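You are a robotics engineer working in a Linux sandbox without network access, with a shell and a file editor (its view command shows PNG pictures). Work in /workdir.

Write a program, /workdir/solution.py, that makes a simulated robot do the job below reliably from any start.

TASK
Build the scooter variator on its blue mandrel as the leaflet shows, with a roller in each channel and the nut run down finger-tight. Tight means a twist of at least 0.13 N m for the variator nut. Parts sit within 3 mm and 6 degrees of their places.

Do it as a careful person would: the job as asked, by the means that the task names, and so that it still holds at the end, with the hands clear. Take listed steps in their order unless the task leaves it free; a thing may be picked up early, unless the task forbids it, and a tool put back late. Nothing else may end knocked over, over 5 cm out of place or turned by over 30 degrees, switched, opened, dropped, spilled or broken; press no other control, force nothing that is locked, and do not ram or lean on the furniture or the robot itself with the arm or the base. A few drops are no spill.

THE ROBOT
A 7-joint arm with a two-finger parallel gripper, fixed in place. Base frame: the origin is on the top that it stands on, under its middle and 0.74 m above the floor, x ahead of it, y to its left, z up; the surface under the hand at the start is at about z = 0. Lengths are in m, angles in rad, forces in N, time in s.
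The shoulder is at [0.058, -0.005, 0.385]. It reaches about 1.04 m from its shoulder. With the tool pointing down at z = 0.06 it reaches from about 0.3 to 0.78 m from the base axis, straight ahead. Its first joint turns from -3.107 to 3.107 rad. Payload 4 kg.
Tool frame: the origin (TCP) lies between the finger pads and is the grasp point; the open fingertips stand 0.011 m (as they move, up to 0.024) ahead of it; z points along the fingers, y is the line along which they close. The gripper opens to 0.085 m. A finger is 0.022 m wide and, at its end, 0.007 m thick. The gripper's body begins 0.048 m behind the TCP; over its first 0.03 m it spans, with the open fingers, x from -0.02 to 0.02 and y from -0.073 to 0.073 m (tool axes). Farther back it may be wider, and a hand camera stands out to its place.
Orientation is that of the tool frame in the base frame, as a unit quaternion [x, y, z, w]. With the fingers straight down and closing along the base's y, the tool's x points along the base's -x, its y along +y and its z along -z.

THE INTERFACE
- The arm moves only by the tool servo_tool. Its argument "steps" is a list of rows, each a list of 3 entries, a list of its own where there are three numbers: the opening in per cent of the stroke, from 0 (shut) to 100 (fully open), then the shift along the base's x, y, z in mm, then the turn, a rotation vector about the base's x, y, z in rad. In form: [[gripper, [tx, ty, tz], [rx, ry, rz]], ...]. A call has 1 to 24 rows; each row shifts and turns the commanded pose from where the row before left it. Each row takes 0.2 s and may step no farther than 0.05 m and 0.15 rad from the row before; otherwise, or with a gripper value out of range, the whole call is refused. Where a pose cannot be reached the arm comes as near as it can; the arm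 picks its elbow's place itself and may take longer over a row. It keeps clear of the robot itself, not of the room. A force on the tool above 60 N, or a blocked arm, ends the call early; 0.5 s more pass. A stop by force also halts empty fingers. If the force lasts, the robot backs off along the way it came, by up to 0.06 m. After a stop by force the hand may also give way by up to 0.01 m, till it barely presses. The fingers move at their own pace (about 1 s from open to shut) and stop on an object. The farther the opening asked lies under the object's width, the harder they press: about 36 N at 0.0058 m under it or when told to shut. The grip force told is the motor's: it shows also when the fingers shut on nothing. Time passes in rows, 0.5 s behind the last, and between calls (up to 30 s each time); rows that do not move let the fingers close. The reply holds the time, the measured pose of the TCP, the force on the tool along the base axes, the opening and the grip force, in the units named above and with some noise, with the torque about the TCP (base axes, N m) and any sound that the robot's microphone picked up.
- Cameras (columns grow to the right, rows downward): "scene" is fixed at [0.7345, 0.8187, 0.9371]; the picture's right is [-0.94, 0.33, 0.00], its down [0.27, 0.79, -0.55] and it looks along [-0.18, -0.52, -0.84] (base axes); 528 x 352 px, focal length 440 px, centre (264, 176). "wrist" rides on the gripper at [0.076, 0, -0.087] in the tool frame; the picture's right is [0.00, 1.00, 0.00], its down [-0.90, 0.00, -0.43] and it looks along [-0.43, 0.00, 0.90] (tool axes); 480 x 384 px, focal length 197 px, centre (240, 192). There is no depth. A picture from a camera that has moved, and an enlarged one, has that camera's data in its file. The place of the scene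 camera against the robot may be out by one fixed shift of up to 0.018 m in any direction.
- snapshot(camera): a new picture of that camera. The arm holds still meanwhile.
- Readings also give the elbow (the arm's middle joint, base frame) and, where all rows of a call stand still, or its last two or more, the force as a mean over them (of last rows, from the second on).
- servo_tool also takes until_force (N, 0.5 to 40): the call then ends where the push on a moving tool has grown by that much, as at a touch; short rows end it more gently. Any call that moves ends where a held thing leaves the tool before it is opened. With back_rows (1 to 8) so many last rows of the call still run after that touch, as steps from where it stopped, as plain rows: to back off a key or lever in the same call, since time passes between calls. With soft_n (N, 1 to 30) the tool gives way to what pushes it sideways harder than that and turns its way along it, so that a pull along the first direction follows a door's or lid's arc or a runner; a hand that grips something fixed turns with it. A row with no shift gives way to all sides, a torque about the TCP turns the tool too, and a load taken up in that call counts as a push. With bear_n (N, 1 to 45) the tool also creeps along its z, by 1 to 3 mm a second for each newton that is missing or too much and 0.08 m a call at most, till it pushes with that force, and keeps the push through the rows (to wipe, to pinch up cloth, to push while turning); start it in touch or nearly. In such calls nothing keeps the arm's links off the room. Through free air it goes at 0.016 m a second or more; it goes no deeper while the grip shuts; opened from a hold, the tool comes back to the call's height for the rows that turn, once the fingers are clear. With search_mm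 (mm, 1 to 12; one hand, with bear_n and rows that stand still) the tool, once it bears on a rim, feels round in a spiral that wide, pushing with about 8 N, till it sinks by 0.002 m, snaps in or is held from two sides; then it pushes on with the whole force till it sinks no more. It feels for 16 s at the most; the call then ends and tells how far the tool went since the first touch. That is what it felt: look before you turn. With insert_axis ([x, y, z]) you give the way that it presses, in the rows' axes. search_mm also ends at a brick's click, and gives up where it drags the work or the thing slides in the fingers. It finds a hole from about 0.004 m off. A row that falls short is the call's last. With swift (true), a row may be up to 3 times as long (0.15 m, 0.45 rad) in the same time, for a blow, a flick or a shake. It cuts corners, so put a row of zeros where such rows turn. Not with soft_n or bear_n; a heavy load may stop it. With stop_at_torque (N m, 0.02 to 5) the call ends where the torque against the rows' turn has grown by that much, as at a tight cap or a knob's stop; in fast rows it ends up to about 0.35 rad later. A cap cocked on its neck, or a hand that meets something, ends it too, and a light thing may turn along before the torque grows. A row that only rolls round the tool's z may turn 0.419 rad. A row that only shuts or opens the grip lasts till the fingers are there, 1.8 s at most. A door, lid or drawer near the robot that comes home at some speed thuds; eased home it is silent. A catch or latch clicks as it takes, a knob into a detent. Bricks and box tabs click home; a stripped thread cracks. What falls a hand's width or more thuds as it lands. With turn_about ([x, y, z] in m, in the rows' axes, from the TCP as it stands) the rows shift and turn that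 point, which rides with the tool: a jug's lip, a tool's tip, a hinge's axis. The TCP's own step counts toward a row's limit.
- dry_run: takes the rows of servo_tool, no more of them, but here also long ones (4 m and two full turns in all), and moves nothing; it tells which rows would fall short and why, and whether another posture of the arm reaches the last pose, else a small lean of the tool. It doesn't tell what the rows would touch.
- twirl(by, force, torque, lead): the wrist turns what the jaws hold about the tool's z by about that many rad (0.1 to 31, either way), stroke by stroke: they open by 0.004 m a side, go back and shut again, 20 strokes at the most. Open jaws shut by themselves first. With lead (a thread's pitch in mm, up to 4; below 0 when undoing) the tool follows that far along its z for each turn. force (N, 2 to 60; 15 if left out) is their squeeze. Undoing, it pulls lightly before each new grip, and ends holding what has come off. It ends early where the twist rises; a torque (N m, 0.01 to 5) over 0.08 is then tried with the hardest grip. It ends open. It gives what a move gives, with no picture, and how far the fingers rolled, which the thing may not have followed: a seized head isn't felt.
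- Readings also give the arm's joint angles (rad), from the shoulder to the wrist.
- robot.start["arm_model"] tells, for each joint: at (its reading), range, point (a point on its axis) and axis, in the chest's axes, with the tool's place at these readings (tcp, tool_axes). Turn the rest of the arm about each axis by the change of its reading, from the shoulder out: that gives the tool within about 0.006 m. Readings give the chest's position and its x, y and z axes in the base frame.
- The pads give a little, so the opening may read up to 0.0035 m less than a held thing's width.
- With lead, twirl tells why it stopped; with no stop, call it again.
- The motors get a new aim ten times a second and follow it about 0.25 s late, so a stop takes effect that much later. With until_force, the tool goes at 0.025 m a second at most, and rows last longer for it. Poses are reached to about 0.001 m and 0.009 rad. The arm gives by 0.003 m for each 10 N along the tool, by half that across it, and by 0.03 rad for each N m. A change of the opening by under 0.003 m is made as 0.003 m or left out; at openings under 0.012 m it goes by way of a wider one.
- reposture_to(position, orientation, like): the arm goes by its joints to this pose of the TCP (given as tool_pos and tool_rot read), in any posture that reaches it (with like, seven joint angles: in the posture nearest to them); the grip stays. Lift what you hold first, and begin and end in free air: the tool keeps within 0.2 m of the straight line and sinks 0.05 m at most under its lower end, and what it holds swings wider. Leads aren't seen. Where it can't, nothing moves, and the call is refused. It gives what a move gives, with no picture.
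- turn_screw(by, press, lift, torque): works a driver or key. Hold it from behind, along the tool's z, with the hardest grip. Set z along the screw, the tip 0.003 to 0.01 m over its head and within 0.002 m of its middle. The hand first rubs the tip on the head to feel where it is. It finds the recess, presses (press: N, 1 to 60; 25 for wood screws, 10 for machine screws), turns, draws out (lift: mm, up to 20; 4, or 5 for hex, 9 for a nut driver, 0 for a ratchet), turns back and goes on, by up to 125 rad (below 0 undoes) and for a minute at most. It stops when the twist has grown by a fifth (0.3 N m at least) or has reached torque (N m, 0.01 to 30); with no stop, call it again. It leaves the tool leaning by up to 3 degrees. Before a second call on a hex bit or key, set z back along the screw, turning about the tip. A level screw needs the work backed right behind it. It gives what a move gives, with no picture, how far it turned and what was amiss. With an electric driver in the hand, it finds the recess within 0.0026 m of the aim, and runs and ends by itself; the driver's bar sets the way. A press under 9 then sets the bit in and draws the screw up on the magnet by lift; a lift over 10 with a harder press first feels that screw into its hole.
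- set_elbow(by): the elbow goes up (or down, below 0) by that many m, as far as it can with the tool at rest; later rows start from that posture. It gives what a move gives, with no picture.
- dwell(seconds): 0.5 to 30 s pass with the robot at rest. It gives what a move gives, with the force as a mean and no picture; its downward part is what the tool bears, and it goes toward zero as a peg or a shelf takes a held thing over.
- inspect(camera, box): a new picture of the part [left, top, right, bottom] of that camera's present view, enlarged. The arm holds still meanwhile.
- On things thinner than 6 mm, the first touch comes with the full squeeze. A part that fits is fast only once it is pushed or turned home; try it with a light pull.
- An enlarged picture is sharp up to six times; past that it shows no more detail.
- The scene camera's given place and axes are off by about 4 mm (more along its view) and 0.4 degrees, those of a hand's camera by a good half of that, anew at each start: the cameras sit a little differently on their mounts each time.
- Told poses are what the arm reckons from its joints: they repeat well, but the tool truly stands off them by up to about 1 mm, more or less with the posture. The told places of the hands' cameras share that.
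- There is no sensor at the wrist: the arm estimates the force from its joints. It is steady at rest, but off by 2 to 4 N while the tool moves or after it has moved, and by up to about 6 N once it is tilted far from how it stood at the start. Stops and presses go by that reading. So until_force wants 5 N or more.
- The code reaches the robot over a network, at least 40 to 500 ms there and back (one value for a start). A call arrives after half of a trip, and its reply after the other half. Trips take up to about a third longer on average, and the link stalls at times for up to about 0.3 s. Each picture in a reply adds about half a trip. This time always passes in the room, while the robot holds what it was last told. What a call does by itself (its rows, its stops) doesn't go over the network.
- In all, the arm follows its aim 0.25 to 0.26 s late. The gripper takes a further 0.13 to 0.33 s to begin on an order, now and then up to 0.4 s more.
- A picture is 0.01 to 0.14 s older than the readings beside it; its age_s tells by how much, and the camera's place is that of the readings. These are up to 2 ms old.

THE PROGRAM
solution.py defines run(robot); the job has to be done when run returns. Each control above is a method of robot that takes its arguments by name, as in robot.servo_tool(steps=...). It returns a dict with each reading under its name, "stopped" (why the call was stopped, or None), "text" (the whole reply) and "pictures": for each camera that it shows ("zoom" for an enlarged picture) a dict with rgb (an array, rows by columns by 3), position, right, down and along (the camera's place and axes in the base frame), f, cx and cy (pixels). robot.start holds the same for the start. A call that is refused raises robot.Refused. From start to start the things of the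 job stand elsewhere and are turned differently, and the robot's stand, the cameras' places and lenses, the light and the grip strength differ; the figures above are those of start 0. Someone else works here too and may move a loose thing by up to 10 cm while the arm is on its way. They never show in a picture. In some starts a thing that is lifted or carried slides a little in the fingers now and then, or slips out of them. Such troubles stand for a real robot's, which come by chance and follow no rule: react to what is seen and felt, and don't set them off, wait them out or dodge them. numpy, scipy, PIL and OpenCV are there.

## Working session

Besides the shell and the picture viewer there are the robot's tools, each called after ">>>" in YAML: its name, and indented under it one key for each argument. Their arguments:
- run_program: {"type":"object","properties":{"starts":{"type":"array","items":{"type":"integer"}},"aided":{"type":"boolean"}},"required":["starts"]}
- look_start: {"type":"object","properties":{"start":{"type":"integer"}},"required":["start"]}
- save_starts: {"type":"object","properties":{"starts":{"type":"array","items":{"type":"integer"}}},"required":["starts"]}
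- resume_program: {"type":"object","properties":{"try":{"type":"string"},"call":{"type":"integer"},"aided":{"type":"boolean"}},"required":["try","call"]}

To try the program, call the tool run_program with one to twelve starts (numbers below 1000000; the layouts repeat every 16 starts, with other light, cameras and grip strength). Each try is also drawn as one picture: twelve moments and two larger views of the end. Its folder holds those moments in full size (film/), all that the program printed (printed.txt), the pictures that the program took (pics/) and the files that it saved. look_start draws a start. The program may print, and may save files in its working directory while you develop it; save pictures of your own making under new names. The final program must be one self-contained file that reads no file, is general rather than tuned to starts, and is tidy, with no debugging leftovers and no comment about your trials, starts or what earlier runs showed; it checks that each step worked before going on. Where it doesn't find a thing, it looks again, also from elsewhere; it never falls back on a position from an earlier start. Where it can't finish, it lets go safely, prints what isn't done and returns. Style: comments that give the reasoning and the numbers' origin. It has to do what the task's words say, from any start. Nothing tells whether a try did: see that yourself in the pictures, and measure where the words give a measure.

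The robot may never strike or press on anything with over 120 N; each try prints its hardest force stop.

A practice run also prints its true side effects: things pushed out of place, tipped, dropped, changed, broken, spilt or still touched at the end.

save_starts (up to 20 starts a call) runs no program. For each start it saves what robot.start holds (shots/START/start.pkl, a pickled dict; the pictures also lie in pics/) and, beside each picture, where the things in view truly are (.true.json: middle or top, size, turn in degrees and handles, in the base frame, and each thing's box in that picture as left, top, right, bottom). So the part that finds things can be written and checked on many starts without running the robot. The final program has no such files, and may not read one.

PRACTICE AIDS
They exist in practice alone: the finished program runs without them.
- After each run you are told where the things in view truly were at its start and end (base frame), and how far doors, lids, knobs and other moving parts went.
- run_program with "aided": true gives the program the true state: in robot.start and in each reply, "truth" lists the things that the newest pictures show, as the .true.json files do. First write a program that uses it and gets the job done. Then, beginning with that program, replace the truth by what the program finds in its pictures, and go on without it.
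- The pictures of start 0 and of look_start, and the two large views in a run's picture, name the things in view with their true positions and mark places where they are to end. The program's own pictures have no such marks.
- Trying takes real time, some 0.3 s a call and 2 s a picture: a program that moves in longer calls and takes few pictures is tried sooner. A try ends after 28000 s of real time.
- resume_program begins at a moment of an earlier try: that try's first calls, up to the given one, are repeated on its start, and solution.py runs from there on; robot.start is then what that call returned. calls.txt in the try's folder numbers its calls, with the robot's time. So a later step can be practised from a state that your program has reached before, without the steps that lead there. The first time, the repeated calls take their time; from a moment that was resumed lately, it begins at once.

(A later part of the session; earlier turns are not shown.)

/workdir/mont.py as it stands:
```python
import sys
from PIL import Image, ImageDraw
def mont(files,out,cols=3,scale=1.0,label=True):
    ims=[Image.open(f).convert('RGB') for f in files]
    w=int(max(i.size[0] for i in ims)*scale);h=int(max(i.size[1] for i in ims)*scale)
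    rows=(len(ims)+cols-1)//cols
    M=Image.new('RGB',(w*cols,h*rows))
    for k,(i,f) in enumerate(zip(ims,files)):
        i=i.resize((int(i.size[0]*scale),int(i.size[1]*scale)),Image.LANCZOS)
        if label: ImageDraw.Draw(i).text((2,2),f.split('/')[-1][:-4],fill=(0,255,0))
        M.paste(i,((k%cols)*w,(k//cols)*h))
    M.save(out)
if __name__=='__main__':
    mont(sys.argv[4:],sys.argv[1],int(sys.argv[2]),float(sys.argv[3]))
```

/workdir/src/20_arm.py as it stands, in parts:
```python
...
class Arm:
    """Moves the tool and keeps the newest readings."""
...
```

>>> run_program:
  starts: [0,2,3,4,5,6,7,8]
  aided: true

```text
start 0: the program ran to its end; ended at 68 s after 44 calls; force stops 0; side effects: none; picture: runs/009_start0/film.png
truly, at the start (base frame, m): starter dog middle [0.549, 0.43, 0.005], turned 6.0 degrees; finned drive face middle [0.691, 0.47, 0.016], turned -67.0 degrees; copper shim middle [0.485, 0.352, 0.015], turned -113.0 degrees; long drive boss middle [0.618, 0.337, 0.018], turned -94.0 degrees; sliding face middle [0.899, 0.315, 0.021], turned 23.0 degrees; roller weight middle [0.617, 0.098, 0.01], turned -27.0 degrees; roller weight middle [0.719, 0.305, 0.01], turned 83.0 degrees; roller weight middle [0.764, 0.339, 0.01], turned 96.0 degrees; roller weight middle [0.624, 0.019, 0.01], turned -147.0 degrees; roller weight middle [0.745, 0.23, 0.01], turned -134.0 degrees; roller weight middle [0.513, -0.122, 0.01], turned 90.0 degrees; ramp plate middle [0.511, 0.063, 0.009], turned 105.0 degrees; slide guide middle [0.381, 0.269, 0.008], turned 77.0 degrees; slide guide middle [0.682, 0.138, 0.008], turned -115.0 degrees; slide guide middle [0.421, 0.365, 0.008], turned -161.0 degrees; spacer collar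 middle [0.482, -0.086, 0.006], turned -89.0 degrees
truly, at the end (base frame, m): starter dog middle [0.549, 0.43, 0.005], turned 6.0 degrees; finned drive face middle [0.691, 0.47, 0.016], turned -67.0 degrees; copper shim middle [0.485, 0.352, 0.015], turned -113.0 degrees; long drive boss middle [0.618, 0.337, 0.018], turned -94.0 degrees; sliding face middle [0.899, 0.315, 0.021], turned 23.0 degrees; roller weight middle [0.617, 0.098, 0.01], turned -27.0 degrees; roller weight middle [0.719, 0.305, 0.01], turned 83.0 degrees; roller weight middle [0.764, 0.339, 0.01], turned 96.0 degrees; roller weight middle [0.624, 0.019, 0.01], turned -147.0 degrees; roller weight middle [0.745, 0.23, 0.01], turned -134.0 degrees; roller weight middle [0.513, -0.122, 0.01], turned 90.0 degrees; ramp plate middle [0.511, 0.063, 0.009], turned 105.0 degrees; slide guide middle [0.381, 0.269, 0.008], turned 77.0 degrees; slide guide middle [0.682, 0.138, 0.008], turned -115.0 degrees; slide guide middle [0.421, 0.365, 0.008], turned -161.0 degrees; spacer collar middle [0.482, -0.086, 0.006], turned -89.0 degrees
mandrel [0.63137176 0.21530005 0.008     ] (0.6105544627605297, 0.3602055463752685)
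0 25 None [-0.0004  0.0024  0.0009] [ 0.36  0.58  0.    1.79 -0.    0.34  0.  ] [0.237, 0.586, -0.183, 1.778, 0.297, 0.361, -0.269]
70 25 None [ 0.0003 -0.0003 -0.0006] [ 0.1   0.81  0.    1.29 -0.5   1.06  1.74] [-0.344, 1.035, -0.983, 1.265, 0.44, 1.038, 1.117]
140 0 None [-0.0002 -0.0014 -0.0002] [ 0.4   0.79  0.    1.24 -0.    1.11  2.4 ] [-0.037, 1.012, -1.014, 1.225, 0.838, 1.325, 1.871]
70 0 None [ 0.0004  0.0006 -0.001 ] [ 0.42  0.9   0.    1.01 -0.    1.23  1.16] [0.134, 1.021, -0.756, 0.988, 0.644, 1.342, 0.819]
0 0 None [0.0001 0.0003 0.0002] [ 0.36  0.97  0.    0.86 -0.    1.31  0.  ] [0.18, 1.023, -0.515, 0.852, 0.443, 1.349, -0.211]
-70 0 None [-0.0006 -0.      0.0003] [ 0.3   0.9   0.    1.01 -0.    1.23 -1.16] [0.182, 0.916, -0.274, 1.014, 0.227, 1.236, -1.29]
-140 0 None [0.     0.     0.0004] [ 0.32  0.79  0.    1.24 -0.    1.11 -2.4 ] [0.314, 0.785, 0.005, 1.25, -0.007, 1.101, -2.386]
-70 25 None [-0.     -0.0005 -0.0006] [ 0.63  0.81  0.    1.29  0.5   1.06 -1.74] [0.604, 0.819, -0.042, 1.285, 0.545, 1.077, -1.768]
no posture 0 -15

start 2: the program ran to its end; ended at 72 s after 44 calls; force stops 0; side effects: none; picture: runs/009_start2/film.png
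truly, at the start (base frame, m): starter dog middle [0.115, 0.531, 0.005], turned -157.0 degrees; finned drive face middle [0.089, 0.732, 0.016], turned -105.0 degrees; copper shim middle [0.205, 0.445, 0.015], turned -90.0 degrees; long drive boss middle [0.28, 0.66, 0.018], turned -4.0 degrees; sliding face middle [0.425, 0.771, 0.021], turned 13.0 degrees; roller weight middle [0.314, 0.276, 0.01], turned 126.0 degrees; roller weight middle [0.203, 0.624, 0.01], turned -10.0 degrees; roller weight middle [0.211, 0.72, 0.01], turned 56.0 degrees; roller weight middle [0.37, 0.623, 0.01], turned -128.0 degrees; roller weight middle [0.169, 0.255, 0.01], turned -112.0 degrees; roller weight middle [0.374, 0.494, 0.01], turned 117.0 degrees; ramp plate middle [0.299, 0.411, 0.009], turned 90.0 degrees; slide guide middle [0.216, 0.499, 0.008], turned -179.0 degrees; slide guide middle [0.417, 0.283, 0.008], turned 103.0 degrees; slide guide middle [0.376, 0.297, 0.008], turned 153.0 degrees; spacer collar middle [0.091, 0.426, 0.006], turned -58.0 degrees
truly, at the end (base frame, m): starter dog middle [0.115, 0.531, 0.005], turned -157.0 degrees; finned drive face middle [0.089, 0.732, 0.016], turned -105.0 degrees; copper shim middle [0.205, 0.445, 0.015], turned -90.0 degrees; long drive boss middle [0.28, 0.66, 0.018], turned -4.0 degrees; sliding face middle [0.425, 0.771, 0.021], turned 13.0 degrees; roller weight middle [0.314, 0.276, 0.01], turned 126.0 degrees; roller weight middle [0.203, 0.624, 0.01], turned -10.0 degrees; roller weight middle [0.37, 0.623, 0.01], turned -128.0 degrees; roller weight middle [0.169, 0.255, 0.01], turned -112.0 degrees; roller weight middle [0.374, 0.494, 0.01], turned 117.0 degrees; ramp plate middle [0.299, 0.411, 0.009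], turned 90.0 degrees; slide guide middle [0.216, 0.499, 0.008], turned -179.0 degrees; slide guide middle [0.417, 0.283, 0.008], turned 103.0 degrees; slide guide middle [0.376, 0.297, 0.008], turned 153.0 degrees; spacer collar middle [0.091, 0.426, 0.006], turned -58.0 degrees; steel washer middle [0.205, 0.385, 0.015], turned -90.0 degrees
mandrel [0.29712309 0.54316836 0.008     ] (0.5924996133942265, 1.1594208259188785)
short None [0.05293472 0.02006919 0.00059278]
short None [ 0.08020729 -0.14556751  0.01324679]
0 25 None [0.0003 0.0014 0.0007] [ 1.16  0.54  0.    1.85 -0.    0.31  0.  ] [1.0, 0.564, -0.236, 1.833, 0.422, 0.347, -0.387]
70 25 None [-0.0002 -0.0003 -0.0005] [ 0.89  0.77  0.    1.37 -0.52  1.02  1.77] [0.393, 1.042, -1.059, 1.346, 0.499, 1.014, 1.063]
140 0 None [ 0.0007 -0.0004 -0.0008] [ 1.21  0.75  0.    1.32 -0.    1.07  2.4 ] [0.719, 1.012, -1.086, 1.307, 0.892, 1.321, 1.805]
70 0 None [-0.0003 -0.0001  0.0003] [ 1.22  0.85  0.    1.11 -0.    1.18  1.16] [0.887, 0.997, -0.822, 1.086, 0.691, 1.318, 0.764]
0 0 None [0.0005 0.     0.0011] [ 1.16  0.92  0.    0.97 -0.    1.25  0.  ] [0.937, 0.99, -0.572, 0.951, 0.483, 1.314, -0.253]
-70 0 None [ 0.0002 -0.0005 -0.0003] [ 1.1   0.85  0.    1.11 -0.    1.18 -1.16] [0.949, 0.88, -0.319, 1.107, 0.262, 1.192, -1.314]
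-140 0 None [-0.0003 -0.0003 -0.0004] [ 1.11  0.75  0.    1.32 -0.    1.07 -2.4 ] [1.094, 0.75, -0.031, 1.325, 0.024, 1.066, -2.409]
-70 25 None [-0.0013  0.0004  0.0001] [ 1.43  0.77  0.    1.37  0.52  1.02 -1.77] [1.382, 0.782, -0.093, 1.361, 0.588, 1.056, -1.822]
no posture 0 -15

start 3: the program ran to its end; ended at 78 s after 44 calls; force stops 0; side effects: none; picture: runs/009_start3/film.png
truly, at the start (base frame, m): starter dog middle [0.382, 0.25, 0.005], turned -105.0 degrees; finned drive face middle [0.655, 0.483, 0.016], turned -158.0 degrees; copper shim middle [0.499, 0.18, 0.015], turned -133.0 degrees; long drive boss middle [0.69, 0.314, 0.018], turned 119.0 degrees; sliding face middle [0.862, 0.308, 0.021], turned -124.0 degrees; roller weight middle [0.55, 0.246, 0.01], turned -59.0 degrees; roller weight middle [0.619, 0.363, 0.01], turned 110.0 degrees; roller weight middle [0.729, 0.206, 0.01], turned 56.0 degrees; roller weight middle [0.445, -0.075, 0.01], turned -4.0 degrees; roller weight middle [0.55, -0.11, 0.01], turned 43.0 degrees; roller weight middle [0.665, 0.147, 0.01], turned 140.0 degrees; ramp plate middle [0.532, 0.035, 0.009], turned -70.0 degrees; slide guide middle [0.6, 0.261, 0.008], turned -32.0 degrees; slide guide middle [0.54, -0.159, 0.008], turned 150.0 degrees; slide guide middle [0.36, 0.111, 0.008], turned -46.0 degrees; spacer collar middle [0.506, 0.398, 0.006], turned 154.0 degrees
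truly, at the end (base frame, m): starter dog middle [0.382, 0.25, 0.005], turned -105.0 degrees; finned drive face middle [0.655, 0.483, 0.016], turned -158.0 degrees; copper shim middle [0.499, 0.18, 0.015], turned -133.0 degrees; long drive boss middle [0.69, 0.314, 0.018], turned 119.0 degrees; sliding face middle [0.862, 0.308, 0.021], turned -124.0 degrees; roller weight middle [0.55, 0.246, 0.01], turned -59.0 degrees; roller weight middle [0.619, 0.363, 0.01], turned 110.0 degrees; roller weight middle [0.729, 0.206, 0.01], turned 56.0 degrees; roller weight middle [0.445, -0.075, 0.01], turned -4.0 degrees; roller weight middle [0.55, -0.11, 0.01], turned 43.0 degrees; roller weight middle [0.665, 0.147, 0.01], turned 140.0 degrees; ramp plate middle [0.532, 0.035, 0.009], turned -70.0 degrees; slide guide middle [0.6, 0.261, 0.008], turned -32.0 degrees; slide guide middle [0.54, -0.159, 0.008], turned 150.0 degrees; slide guide middle [0.36, 0.111, 0.008], turned -46.0 degrees; spacer collar middle [0.506, 0.398, 0.006], turned 154.0 degrees
mandrel [0.63098218 0.20930314 0.008     ] (0.6080413346068273, 0.35141340331816645)
0 25 None [-0.0001  0.0009 -0.0004] [ 0.35  0.57  0.    1.79 -0.    0.34  0.  ] [0.26, 0.578, -0.129, 1.794, 0.202, 0.339, -0.175]
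70 25 None [ 0.0004 -0.0014 -0.0002] [ 0.09  0.81  0.    1.3  -0.51  1.05  1.75] [-0.342, 1.005, -0.923, 1.281, 0.372, 1.012, 1.155]
140 0 None [ 0.0003  0.0005 -0.    ] [ 0.4   0.78  0.    1.25 -0.    1.1   2.4 ] [-0.028, 0.991, -0.965, 1.227, 0.794, 1.306, 1.895]
70 0 None [ 0.0002  0.0003 -0.0005] [ 0.41  0.89  0.    1.03 -0.    1.22  1.16] [0.138, 0.998, -0.698, 1.002, 0.59, 1.321, 0.838]
0 0 None [ 0.0005 -0.0002  0.0007] [ 0.35  0.96  0.    0.88 -0.    1.3   0.  ] [0.19, 1.012, -0.454, 0.852, 0.391, 1.349, -0.183]
-70 0 None [-0.0007 -0.     -0.0003] [ 0.29  0.89  0.    1.03 -0.    1.22 -1.16] [0.195, 0.909, -0.223, 1.019, 0.192, 1.234, -1.272]
-140 0 None [ 0.0004 -0.0005 -0.    ] [ 0.31  0.78  0.    1.25 -0.    1.1  -2.4 ] [0.344, 0.782, 0.082, 1.258, -0.068, 1.103, -2.346]
-70 25 None [-0.0011 -0.0002 -0.0003] [ 0.62  0.81  0.    1.3   0.51  1.05 -1.75] [0.634, 0.806, 0.028, 1.307, 0.494, 1.047, -1.738]
no posture 0 -15

start 4: the program ran to its end; ended at 54 s after 44 calls; force stops 0; side effects: none; picture: runs/009_start4/film.png
truly, at the start (base frame, m): starter dog middle [0.195, 0.645, 0.005], turned 29.0 degrees; finned drive face middle [0.16, 0.768, 0.016], turned 5.0 degrees; copper shim middle [0.203, 0.468, 0.015], turned -103.0 degrees; long drive boss middle [0.338, 0.706, 0.018], turned 136.0 degrees; sliding face middle [0.401, 0.81, 0.021], turned -75.0 degrees; roller weight middle [0.351, 0.647, 0.01], turned -90.0 degrees; roller weight middle [0.477, 0.533, 0.01], turned -38.0 degrees; roller weight middle [0.381, 0.581, 0.01], turned 33.0 degrees; roller weight middle [0.205, 0.586, 0.01], turned -120.0 degrees; roller weight middle [0.472, 0.588, 0.008], turned -98.0 degrees; roller weight middle [0.282, 0.288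, 0.01], turned 153.0 degrees; ramp plate middle [0.325, 0.445, 0.009], turned -125.0 degrees; slide guide middle [0.427, 0.292, 0.008], turned 103.0 degrees; slide guide middle [0.364, 0.311, 0.008], turned -65.0 degrees; slide guide middle [0.233, 0.291, 0.008], turned 31.0 degrees; spacer collar middle [0.13, 0.431, 0.006], turned -179.0 degrees
truly, at the end (base frame, m): starter dog middle [0.195, 0.645, 0.005], turned 29.0 degrees; finned drive face middle [0.16, 0.768, 0.016], turned 5.0 degrees; copper shim middle [0.203, 0.468, 0.015], turned -103.0 degrees; long drive boss middle [0.338, 0.706, 0.018], turned 136.0 degrees; sliding face middle [0.401, 0.81, 0.021], turned -75.0 degrees; roller weight middle [0.351, 0.647, 0.01], turned -90.0 degrees; roller weight middle [0.477, 0.533, 0.01], turned -38.0 degrees; roller weight middle [0.381, 0.581, 0.01], turned 33.0 degrees; roller weight middle [0.205, 0.586, 0.01], turned -120.0 degrees; roller weight middle [0.472, 0.588, 0.008], turned -98.0 degrees; roller weight middle [0.282, 0.288, 0.01], turned 153.0 degrees; ramp plate middle [0.325, 0.445, 0.009], turned -125.0 degrees; slide guide middle [0.427, 0.292, 0.008], turned 103.0 degrees; slide guide middle [0.364, 0.311, 0.008], turned -65.0 degrees; slide guide middle [0.233, 0.291, 0.008], turned 31.0 degrees; spacer collar middle [0.13, 0.431, 0.006], turned -179.0 degrees
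mandrel [0.29343888 0.59825043 0.008     ] (0.6421248647652854, 1.1985627117601523)
short None [0.06253777 0.02506789 0.00019278]
short None [ 0.0820642  -0.11446542  0.01134679]
0 25 None [ 0.     -0.0002 -0.0001] [1.2  0.63 0.   1.67 0.   0.4  0.  ] [1.068, 0.644, -0.188, 1.665, 0.258, 0.417, -0.206]
70 25 None [ 0.0003 -0.0005 -0.0001] [ 0.95  0.88  0.    1.15 -0.49  1.12  1.69] [0.571, 1.051, -0.902, 1.143, 0.374, 1.07, 1.169]
140 0 None [-0.0001  0.001   0.0002] [ 1.24  0.86  0.    1.09 -0.    1.19  2.4 ] [0.888, 1.03, -0.901, 1.068, 0.763, 1.347, 1.976]
70 0 None [-0.0002 -0.0003 -0.0001] [ 1.26  0.99  0.    0.82 -0.    1.33  1.16] [1.044, 1.075, -0.665, 0.796, 0.578, 1.412, 0.913]
0 0 None [ 0.0008  0.0003 -0.0004] [ 1.2   1.08  0.    0.63 -0.    1.44  0.  ] [1.079, 1.121, -0.471, 0.611, 0.424, 1.466, -0.148]
-70 0 None [-0.0006 -0.0005  0.0002] [ 1.14  0.99  0.    0.82 -0.    1.33 -1.16] [1.051, 1.0, -0.253, 0.826, 0.218, 1.332, -1.262]
-140 0 None [ 0.0005 -0.0004 -0.0001] [ 1.16  0.86  0.    1.09 -0.    1.19 -2.4 ] [1.148, 0.864, -0.009, 1.089, 0.007, 1.189, -2.407]
-70 25 None [-0.0009  0.001  -0.0002] [ 1.45  0.88  0.    1.15  0.49  1.12 -1.69] [1.422, 0.887, -0.058, 1.134, 0.531, 1.141, -1.709]
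no posture 0 -15

start 5: the program ran to its end; ended at 78 s after 44 calls; force stops 0; side effects: none; picture: runs/009_start5/film.png
truly, at the start (base frame, m): starter dog middle [0.717, 0.278, 0.005], turned 146.0 degrees; finned drive face middle [0.647, 0.521, 0.016], turned 29.0 degrees; copper shim middle [0.456, 0.205, 0.015], turned -132.0 degrees; long drive boss middle [0.53, 0.367, 0.018], turned -154.0 degrees; sliding face middle [0.878, 0.291, 0.021], turned 161.0 degrees; roller weight middle [0.67, 0.141, 0.01], turned 136.0 degrees; roller weight middle [0.852, 0.169, 0.01], turned 163.0 degrees; roller weight middle [0.716, 0.18, 0.01], turned 46.0 degrees; roller weight middle [0.738, 0.041, 0.01], turned 142.0 degrees; roller weight middle [0.528, 0.246, 0.01], turned -178.0 degrees; roller weight middle [0.665, 0.317, 0.01], turned -80.0 degrees; ramp plate middle [0.536, 0.086, 0.009], turned -162.0 degrees; slide guide middle [0.466, 0.284, 0.008], turned 117.0 degrees; slide guide middle [0.349, 0.1, 0.008], turned -43.0 degrees; slide guide middle [0.486, -0.063, 0.008], turned -160.0 degrees; spacer collar middle [0.364, 0.216, 0.006], turned -16.0 degrees
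truly, at the end (base frame, m): starter dog middle [0.717, 0.278, 0.005], turned 146.0 degrees; finned drive face middle [0.647, 0.521, 0.016], turned 29.0 degrees; copper shim middle [0.456, 0.205, 0.015], turned -132.0 degrees; long drive boss middle [0.53, 0.367, 0.018], turned -154.0 degrees; sliding face middle [0.878, 0.291, 0.021], turned 161.0 degrees; roller weight middle [0.67, 0.141, 0.01], turned 136.0 degrees; roller weight middle [0.852, 0.169, 0.01], turned 163.0 degrees; roller weight middle [0.716, 0.18, 0.01], turned 46.0 degrees; roller weight middle [0.738, 0.041, 0.01], turned 142.0 degrees; roller weight middle [0.528, 0.246, 0.01], turned -178.0 degrees; roller weight middle [0.665, 0.317, 0.01], turned -80.0 degrees; ramp plate middle [0.536, 0.086, 0.009], turned -162.0 degrees; slide guide middle [0.466, 0.284, 0.008], turned 117.0 degrees; slide guide middle [0.349, 0.1, 0.008], turned -43.0 degrees; slide guide middle [0.486, -0.063, 0.008], turned -160.0 degrees; steel washer middle [0.416, 0.161, 0.015], turned -132.0 degrees
mandrel [0.62483702 0.22004824 0.008     ] (0.606315992198237, 0.3715837985364421)
0 25 None [-0.0014  0.001   0.0001] [ 0.37  0.57  0.    1.8  -0.    0.34  0.  ] [0.415, 0.565, 0.065, 1.806, -0.113, 0.337, 0.101]
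70 25 None [ 0.0004 -0.0004 -0.0004] [ 0.1   0.8   0.    1.31 -0.51  1.05  1.75] [-0.211, 0.901, -0.63, 1.295, 0.061, 0.972, 1.363]
140 0 None [ 0.0004 -0.      0.0003] [ 0.42  0.78  0.    1.26 -0.    1.1   2.4 ] [0.094, 0.887, -0.674, 1.241, 0.553, 1.197, 2.033]
70 0 None [-0.0006 -0.0002 -0.0003] [ 0.43  0.89  0.    1.04 -0.    1.22  1.16] [0.267, 0.918, -0.38, 1.042, 0.318, 1.227, 0.972]
0 0 None [ 0.0003 -0.0004 -0.0002] [ 0.37  0.96  0.    0.89 -0.    1.29  0.  ] [0.328, 0.963, -0.108, 0.885, 0.091, 1.297, -0.045]
-70 0 None [ 0.      0.0004 -0.    ] [ 0.31  0.89  0.    1.04 -0.    1.22 -1.16] [0.377, 0.883, 0.157, 1.051, -0.131, 1.211, -1.077]
-140 0 None [-0.0002 -0.0001  0.0004] [ 0.33  0.78  0.    1.26 -0.    1.1  -2.4 ] [0.553, 0.803, 0.449, 1.274, -0.353, 1.141, -2.147]
-70 25 None [ 0.0001  0.0003 -0.0001] [ 0.64  0.8   0.    1.31  0.51  1.05 -1.75] [0.846, 0.824, 0.394, 1.318, 0.18, 0.984, -1.525]
no posture 0 -15

start 6: the program ran to its end; ended at 71 s after 46 calls; force stops 0; side effects: none; picture: runs/009_start6/film.png
truly, at the start (base frame, m): starter dog middle [0.44, 0.304, 0.005], turned 135.0 degrees; finned drive face middle [0.571, 0.369, 0.016], turned -43.0 degrees; copper shim middle [0.329, 0.124, 0.015], turned -139.0 degrees; long drive boss middle [0.326, 0.222, 0.018], turned 108.0 degrees; sliding face middle [0.722, 0.215, 0.021], turned 50.0 degrees; roller weight middle [0.456, -0.113, 0.01], turned 68.0 degrees; roller weight middle [0.438, 0.209, 0.01], turned -145.0 degrees; roller weight middle [0.406, 0.177, 0.01], turned -149.0 degrees; roller weight middle [0.518, 0.254, 0.01], turned 86.0 degrees; roller weight middle [0.405, 0.255, 0.01], turned -69.0 degrees; roller weight middle [0.603, 0.19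, 0.01], turned 154.0 degrees; ramp plate middle [0.392, 0.013, 0.009], turned -116.0 degrees; slide guide middle [0.25, 0.272, 0.008], turned 8.0 degrees; slide guide middle [0.26, -0.018, 0.008], turned 17.0 degrees; slide guide middle [0.49, -0.076, 0.008], turned -43.0 degrees; spacer collar middle [0.176, 0.051, 0.006], turned 88.0 degrees
truly, at the end (base frame, m): starter dog middle [0.44, 0.304, 0.005], turned 135.0 degrees; finned drive face middle [0.571, 0.369, 0.016], turned -43.0 degrees; copper shim middle [0.329, 0.124, 0.015], turned -139.0 degrees; long drive boss middle [0.326, 0.222, 0.018], turned 108.0 degrees; sliding face middle [0.722, 0.215, 0.021], turned 50.0 degrees; roller weight middle [0.456, -0.113, 0.01], turned 68.0 degrees; roller weight middle [0.438, 0.209, 0.01], turned -145.0 degrees; roller weight middle [0.406, 0.177, 0.01], turned -149.0 degrees; roller weight middle [0.518, 0.254, 0.01], turned 86.0 degrees; roller weight middle [0.405, 0.255, 0.01], turned -69.0 degrees; roller weight middle [0.603, 0.19, 0.01], turned 154.0 degrees; ramp plate middle [0.392, 0.013, 0.009], turned -116.0 degrees; slide guide middle [0.25, 0.272, 0.008], turned 8.0 degrees; slide guide middle [0.26, -0.018, 0.008], turned 17.0 degrees; slide guide middle [0.49, -0.076, 0.008], turned -43.0 degrees; spacer collar middle [0.176, 0.051, 0.006], turned 88.0 degrees
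mandrel [0.49597417 0.14687095 0.008     ] (0.459826963665172, 0.32487185767080073)
0 25 None [ 0.0004 -0.0009 -0.0003] [0.32 0.33 0.   2.27 0.   0.11 0.  ] [0.241, 0.333, -0.087, 2.267, 0.195, 0.103, -0.178]
70 25 None [ 0.      0.0016 -0.0005] [-0.03  0.54  0.    1.85 -0.6   0.85  2.  ] [-0.702, 0.873, -1.131, 1.826, 0.487, 0.789, 1.014]
140 0 None [-0.0001 -0.0004 -0.0004] [ 0.39  0.49  0.    1.83 -0.    0.82  2.38] [-0.319, 0.853, -1.204, 1.803, 0.887, 1.145, 1.576]
70 0 None [0.0006 0.0003 0.0002] [ 0.4   0.58  0.    1.67 -0.    0.9   1.14] [-0.12, 0.764, -0.881, 1.641, 0.654, 1.059, 0.583]
0 0 None [-0.0001 -0.0005 -0.0004] [ 0.32  0.62  0.    1.58 -0.    0.94  0.  ] [-0.024, 0.71, -0.581, 1.557, 0.438, 1.011, -0.361]
-70 0 None [-0.0004  0.0006  0.0004] [ 0.24  0.58  0.    1.67 -0.    0.9  -1.14] [0.07, 0.597, -0.272, 1.66, 0.197, 0.909, -1.311]
-140 0 None [ 0.0003 -0.0006  0.0005] [ 0.26  0.49  0.    1.83 -0.    0.82 -2.38] [0.311, 0.49, 0.075, 1.831, -0.052, 0.819, -2.33]
-70 25 None [-0.0002  0.0005 -0.0003] [ 0.68  0.54  0.    1.85  0.6   0.85 -2.  ] [0.686, 0.548, 0.005, 1.843, 0.595, 0.853, -2.0]
0 -15 None [-0.0002 -0.0006  0.0008] [ 0.32  0.91  0.    1.08 -0.    1.41  0.  ] [0.077, 0.986, -0.581, 1.065, 0.431, 1.473, -0.267]

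start 7: the program ran to its end; ended at 56 s after 46 calls; force stops 0; side effects: none; picture: runs/009_start7/film.png
truly, at the start (base frame, m): starter dog middle [0.323, 0.614, 0.005], turned 94.0 degrees; finned drive face middle [0.064, 0.722, 0.016], turned 31.0 degrees; copper shim middle [0.105, 0.419, 0.015], turned -67.0 degrees; long drive boss middle [0.223, 0.358, 0.018], turned 47.0 degrees; sliding face middle [0.286, 0.736, 0.021], turned 155.0 degrees; roller weight middle [0.406, 0.709, 0.01], turned -92.0 degrees; roller weight middle [0.316, 0.547, 0.01], turned 17.0 degrees; roller weight middle [0.381, 0.411, 0.017], turned 120.0 degrees; roller weight middle [0.372, 0.22, 0.01], turned 161.0 degrees; roller weight middle [0.285, 0.389, 0.01], turned 66.0 degrees; roller weight middle [0.431, 0.483, 0.01], turned 32.0 degrees; ramp plate middle [0.09, 0.541, 0.009], turned -35.0 degrees; slide guide middle [0.302, 0.473, 0.008], turned -134.0 degrees; slide guide middle [0.364, 0.329, 0.008], turned -140.0 degrees; slide guide middle [0.435, 0.443, 0.008], turned -7.0 degrees; spacer collar middle [0.289, 0.264, 0.006], turned 14.0 degrees
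truly, at the end (base frame, m): starter dog middle [0.323, 0.614, 0.005], turned 94.0 degrees; finned drive face middle [0.064, 0.722, 0.016], turned 31.0 degrees; copper shim middle [0.105, 0.419, 0.015], turned -67.0 degrees; long drive boss middle [0.223, 0.358, 0.018], turned 47.0 degrees; sliding face middle [0.286, 0.736, 0.021], turned 155.0 degrees; roller weight middle [0.316, 0.547, 0.01], turned 17.0 degrees; roller weight middle [0.381, 0.411, 0.017], turned 120.0 degrees; roller weight middle [0.285, 0.389, 0.01], turned 66.0 degrees; roller weight middle [0.431, 0.483, 0.01], turned 32.0 degrees; ramp plate middle [0.09, 0.541, 0.009], turned -35.0 degrees; slide guide middle [0.302, 0.473, 0.008], turned -134.0 degrees; slide guide middle [0.364, 0.329, 0.008], turned -140.0 degrees; slide guide middle [0.435, 0.443, 0.008], turned -7.0 degrees; spacer collar middle [0.289, 0.264, 0.006], turned 14.0 degrees; steel washer middle [0.128, 0.363, 0.015], turned -67.0 degrees; variator nut middle [0.492, 0.271, 0.007], turned -23.0 degrees
mandrel [0.24169659 0.50174367 0.008     ] (0.5334073222378859, 1.2234047317599446)
short None [ 0.06744955  0.02775822 -0.00010722]
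short None [ 0.09105877 -0.11384364  0.01104679]
0 25 None [-0.0007  0.0007  0.0002] [ 1.22  0.45  0.    2.04 -0.    0.22  0.  ] [1.1, 0.456, -0.159, 2.039, 0.311, 0.222, -0.291]
70 25 None [-0.0003 -0.0004 -0.0001] [ 0.92  0.67  0.    1.6  -0.55  0.93  1.87] [0.354, 0.946, -1.059, 1.574, 0.475, 0.901, 1.049]
140 0 None [ 0.0004  0.0002 -0.0003] [ 1.28  0.63  0.    1.56 -0.    0.95  2.39] [0.698, 0.927, -1.107, 1.538, 0.862, 1.229, 1.723]
70 0 None [ 0.0005 -0.0005 -0.0001] [ 1.29  0.72  0.    1.38 -0.    1.04  1.15] [0.869, 0.88, -0.831, 1.365, 0.661, 1.182, 0.677]
0 0 None [-0.0008  0.0007  0.0002] [ 1.22  0.78  0.    1.27 -0.    1.09  0.  ] [0.962, 0.843, -0.522, 1.251, 0.415, 1.154, -0.284]
-70 0 None [-0.0005 -0.0004  0.0003] [ 1.15  0.72  0.    1.38 -0.    1.04 -1.15] [1.023, 0.738, -0.236, 1.375, 0.185, 1.051, -1.286]
-140 0 None [ 0.0005 -0.0002  0.0002] [ 1.17  0.63  0.    1.56 -0.    0.95 -2.39] [1.208, 0.627, 0.063, 1.569, -0.044, 0.944, -2.347]
-70 25 None [ 0.0006  0.     -0.0003] [ 1.53  0.67  0.    1.6   0.55  0.93 -1.87] [1.531, 0.668, 0.009, 1.595, 0.548, 0.935, -1.864]
0 -15 None [-0.0002 -0.0001  0.0002] [ 1.22  1.14  0.    0.58 -0.    1.68  0.  ] [1.112, 1.175, -0.482, 0.572, 0.41, 1.709, -0.143]

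start 8: the program ran to its end; ended at 58 s after 46 calls; force stops 0; side effects: none; picture: runs/009_start8/film.png
truly, at the start (base frame, m): starter dog middle [0.32, 0.549, 0.005], turned -54.0 degrees; finned drive face middle [0.002, 0.67, 0.016], turned 77.0 degrees; copper shim middle [0.136, 0.378, 0.015], turned -116.0 degrees; long drive boss middle [0.045, 0.532, 0.018], turned 50.0 degrees; sliding face middle [0.33, 0.714, 0.021], turned -75.0 degrees; roller weight middle [0.1, 0.579, 0.01], turned -140.0 degrees; roller weight middle [0.205, 0.687, 0.01], turned 138.0 degrees; roller weight middle [0.18, 0.64, 0.01], turned 1.0 degrees; roller weight middle [0.164, 0.592, 0.01], turned 54.0 degrees; roller weight middle [0.428, 0.567, 0.01], turned 42.0 degrees; roller weight middle [0.382, 0.245, 0.01], turned -148.0 degrees; ramp plate middle [0.282, 0.367, 0.009], turned 86.0 degrees; slide guide middle [0.377, 0.305, 0.008], turned 139.0 degrees; slide guide middle [0.184, 0.445, 0.008], turned 58.0 degrees; slide guide middle [0.296, 0.255, 0.008], turned 169.0 degrees; spacer collar middle [0.214, 0.267, 0.006], turned 98.0 degrees
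truly, at the end (base frame, m): starter dog middle [0.32, 0.549, 0.005], turned -54.0 degrees; finned drive face middle [0.002, 0.67, 0.016], turned 77.0 degrees; copper shim middle [0.136, 0.378, 0.015], turned -116.0 degrees; long drive boss middle [0.045, 0.532, 0.018], turned 50.0 degrees; sliding face middle [0.33, 0.714, 0.021], turned -75.0 degrees; roller weight middle [0.1, 0.579, 0.01], turned -140.0 degrees; roller weight middle [0.205, 0.687, 0.01], turned 138.0 degrees; roller weight middle [0.18, 0.64, 0.01], turned 1.0 degrees; roller weight middle [0.164, 0.592, 0.01], turned 54.0 degrees; roller weight middle [0.428, 0.567, 0.01], turned 42.0 degrees; roller weight middle [0.382, 0.245, 0.01], turned -148.0 degrees; ramp plate middle [0.282, 0.367, 0.009], turned 86.0 degrees; slide guide middle [0.377, 0.305, 0.008], turned 139.0 degrees; slide guide middle [0.184, 0.445, 0.008], turned 58.0 degrees; slide guide middle [0.296, 0.255, 0.008], turned 169.0 degrees; spacer collar middle [0.214, 0.267, 0.006], turned 98.0 degrees
mandrel [0.24080561 0.50434687 0.008     ] (0.535682345339272, 1.2265111112974314)
short None [ 0.07084548  0.02927944 -0.00010722]
short None [ 0.09400091 -0.1108858   0.01104679]
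0 25 None [ 0.0001 -0.0011 -0.0005] [ 1.23  0.45  0.    2.03 -0.    0.22  0.  ] [1.103, 0.461, -0.152, 2.028, 0.258, 0.232, -0.23]
70 25 None [-0.0013  0.0015  0.0002] [ 0.92  0.67  0.    1.59 -0.55  0.94  1.87] [0.374, 0.93, -1.026, 1.573, 0.433, 0.881, 1.072]
140 0 None [-0.     -0.0006  0.0004] [ 1.28  0.63  0.    1.56 -0.    0.95  2.39] [0.712, 0.909, -1.075, 1.534, 0.84, 1.211, 1.738]
70 0 None [0.0006 0.0005 0.0004] [ 1.3   0.73  0.    1.37 -0.    1.04  1.15] [0.899, 0.869, -0.778, 1.349, 0.623, 1.173, 0.703]
0 0 None [-0.0006  0.0001  0.0002] [ 1.23  0.78  0.    1.26 -0.    1.1   0.  ] [0.981, 0.841, -0.496, 1.246, 0.4, 1.152, -0.264]
-70 0 None [ 0.0002 -0.0009  0.0006] [ 1.16  0.73  0.    1.37 -0.    1.04 -1.15] [1.042, 0.738, -0.204, 1.367, 0.161, 1.052, -1.276]
-140 0 None [ 0.0002  0.0002 -0.0008] [ 1.18  0.63  0.    1.56 -0.    0.95 -2.39] [1.251, 0.635, 0.122, 1.559, -0.082, 0.953, -2.321]
-70 25 None [-0.      0.0012  0.0008] [ 1.53  0.67  0.    1.59  0.55  0.94 -1.87] [1.543, 0.67, 0.03, 1.583, 0.522, 0.932, -1.838]
0 -15 None [ 0.0004 -0.0008 -0.0001] [ 1.23  1.15  0.    0.56 -0.    1.7   0.  ] [1.117, 1.176, -0.463, 0.564, 0.393, 1.709, -0.129]
```

```bash
cd /workdir; ls runs; cat runs/*_start6/printed.txt; grep -h -e short -e 'no post' -e mandrel runs/*/printed.txt
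```

```text
002_start1
003_start1
004_start1
006_start1
007_start1
008_start1
009_start0
009_start2
009_start3
009_start4
009_start5
009_start6
009_start7
009_start8
mandrel [0.49597417 0.14687095 0.008     ] (0.459826963665172, 0.32487185767080073)
0 25 None [ 0.0004 -0.0009 -0.0003] [0.32 0.33 0.   2.27 0.   0.11 0.  ] [0.241, 0.333, -0.087, 2.267, 0.195, 0.103, -0.178]
70 25 None [ 0.      0.0016 -0.0005] [-0.03  0.54  0.    1.85 -0.6   0.85  2.  ] [-0.702, 0.873, -1.131, 1.826, 0.487, 0.789, 1.014]
140 0 None [-0.0001 -0.0004 -0.0004] [ 0.39  0.49  0.    1.83 -0.    0.82  2.38] [-0.319, 0.853, -1.204, 1.803, 0.887, 1.145, 1.576]
70 0 None [0.0006 0.0003 0.0002] [ 0.4   0.58  0.    1.67 -0.    0.9   1.14] [-0.12, 0.764, -0.881, 1.641, 0.654, 1.059, 0.583]
0 0 None [-0.0001 -0.0005 -0.0004] [ 0.32  0.62  0.    1.58 -0.    0.94  0.  ] [-0.024, 0.71, -0.581, 1.557, 0.438, 1.011, -0.361]
-70 0 None [-0.0004  0.0006  0.0004] [ 0.24  0.58  0.    1.67 -0.    0.9  -1.14] [0.07, 0.597, -0.272, 1.66, 0.197, 0.909, -1.311]
-140 0 None [ 0.0003 -0.0006  0.0005] [ 0.26  0.49  0.    1.83 -0.    0.82 -2.38] [0.311, 0.49, 0.075, 1.831, -0.052, 0.819, -2.33]
-70 25 None [-0.0002  0.0005 -0.0003] [ 0.68  0.54  0.    1.85  0.6   0.85 -2.  ] [0.686, 0.548, 0.005, 1.843, 0.595, 0.853, -2.0]
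0 -15 None [-0.0002 -0.0006  0.0008] [ 0.32  0.91  0.    1.08 -0.    1.41  0.  ] [0.077, 0.986, -0.581, 1.065, 0.431, 1.473, -0.267]
{'stopped': None, 'text': 'would fall short: row 1 (row 1: joint 4 at its end (1 is at the shoulder); short by 0.014 m and 0.0 rad; no clear posture reaches the last pose from here; it does with the tool turned by [0.175, -0.489, 0.0] rad about the base axes)', 'would fall short': 'row 1 (row 1: joint 4 at its end (1 is at the shoulder); short by 0.014 m and 0.0 rad; no clear posture reaches the last pose from here; it does with the tool turned by [0.175, -0.489, 0.0] rad about the base axes)', 'truth': [{'name': 'starter dog', 'centre': [0.52, 0.28, 0.005], 'size': [0.045, 0.045, 0.01], 'yaw': -23.0, 'tilt': 0, 'foot_top_z': [0.0, 0.01]}, {'name': 'finned drive face', 'centre': [0.619, 0.505, 0.016], 'size': [0.116, 0.116, 0.031], 'yaw': -105.0, 'tilt': 0, 'foot_top_z': [0.0, 0.031]}, {'name': 'copper shim', 'centre': [0.456, 0.199, 0.015], 'size': [0.03, 0.03, 0.002], 'yaw': -154.0, 'tilt': 0, 'foot_top_z': [0.014, 0.016]}, {'name': 'long drive boss', 'centre': [0.689, 0.303, 0.018], 'size': [0.024, 0.024, 0.035], 'yaw': 172.0, 'tilt': 0, 'foot_top_z': [0.0, 0.035]}, {'name': 'sliding face', 'centre': [0.808, 0.336, 0.021], 'size': [0.116, 0.115, 0.042], 'yaw': -133.0, 'tilt': 0, 'foot_top_z': [0.0, 0.042]}, {'name': 'roller weight', 'centre': [0.635, -0.004, 0.01], 'size': [0.02, 0.015, 0.02], 'yaw': 52.0, 'tilt': 0, 'foot_top_z': [0.0, 0.02]}, {'name': 'roller weight', 'centre': [0.553, -0.144, 0.01], 'size': [0.02, 0.015, 0.02], 'yaw': -134.0, 'tilt': 0, 'foot_top_z': [0.0, 0.02]}, {'name': 'roller weight', 'centre': [0.607, 0.328, 0.01], 'size': [0.02, 0.015, 0.02], 'yaw': -145.0, 'tilt': 0, 'foot_top_z': [0.0, 0.02]}, {'name': 'roller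 weight', 'centre': [0.446, 0.061, 0.01], 'size': [0.02, 0.015, 0.02], 'yaw': -168.0, 'tilt': 0, 'foot_top_z': [0.0, 0.02]}, {'name': 'roller weight', 'centre': [0.686, 0.155, 0.01], 'size': [0.02, 0.015, 0.02], 'yaw': 18.0, 'tilt': 0, 'foot_top_z': [0.0, 0.02]}, {'name': 'roller weight', 'centre': [0.72, 0.027, 0.01], 'size': [0.02, 0.015, 0.02], 'yaw': 61.0, 'tilt': 0, 'foot_top_z': [0.0, 0.02]}, {'name': 'ramp plate', 'centre': [0.554, 0.08, 0.009], 'size': [0.108, 0.108, 0.017], 'yaw': 142.0, 'tilt': 0, 'foot_top_z': [0.0, 0.017]}, {'name': 'slide guide', 'centre': [0.458, 0.319, 0.008], 'size': [0.014, 0.018, 0.016], 'yaw': -92.0, 'tilt': 0, 'foot_top_z': [0.0, 0.016]}, {'name': 'slide guide', 'centre': [0.349, 0.133, 0.008], 'size': [0.014, 0.018, 0.016], 'yaw': -169.0, 'tilt': 0, 'foot_top_z': [0.0, 0.016]}, {'name': 'slide guide', 'centre': [0.544, -0.052, 0.008], 'size': [0.014, 0.018, 0.016], 'yaw': -152.0, 'tilt': 0, 'foot_top_z': [0.0, 0.016]}, {'name': 'spacer collar', 'centre': [0.333, 0.069, 0.006], 'size': [0.026, 0.026, 0.012], 'yaw': 176.0, 'tilt': 0, 'foot_top_z': [0.0, 0.012]}], 'pictures': {}}
mandrel [0.63137176 0.21530005 0.008     ] (0.6105544627605297, 0.3602055463752685)
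no posture 0 -15
mandrel [0.29712309 0.54316836 0.008     ] (0.5924996133942265, 1.1594208259188785)
short None [0.05293472 0.02006919 0.00059278]
short None [ 0.08020729 -0.14556751  0.01324679]
no posture 0 -15
mandrel [0.63098218 0.20930314 0.008     ] (0.6080413346068273, 0.35141340331816645)
no posture 0 -15
mandrel [0.29343888 0.59825043 0.008     ] (0.6421248647652854, 1.1985627117601523)
short None [0.06253777 0.02506789 0.00019278]
short None [ 0.0820642  -0.11446542  0.01134679]
no posture 0 -15
mandrel [0.62483702 0.22004824 0.008     ] (0.606315992198237, 0.3715837985364421)
no posture 0 -15
mandrel [0.49597417 0.14687095 0.008     ] (0.459826963665172, 0.32487185767080073)
mandrel [0.24169659 0.50174367 0.008     ] (0.5334073222378859, 1.2234047317599446)
short None [ 0.06744955  0.02775822 -0.00010722]
short None [ 0.09105877 -0.11384364  0.01104679]
mandrel [0.24080561 0.50434687 0.008     ] (0.535682345339272, 1.2265111112974314)
short None [ 0.07084548  0.02927944 -0.00010722]
short None [ 0.09400091 -0.1108858   0.01104679]
```

```bash
cd /workdir
F=(runs/009_start6/pics/*zoom.png); python3 mont.py pics/a.png 4 0.9 ${F[@]:0:16}
```

```text
(no output)
```

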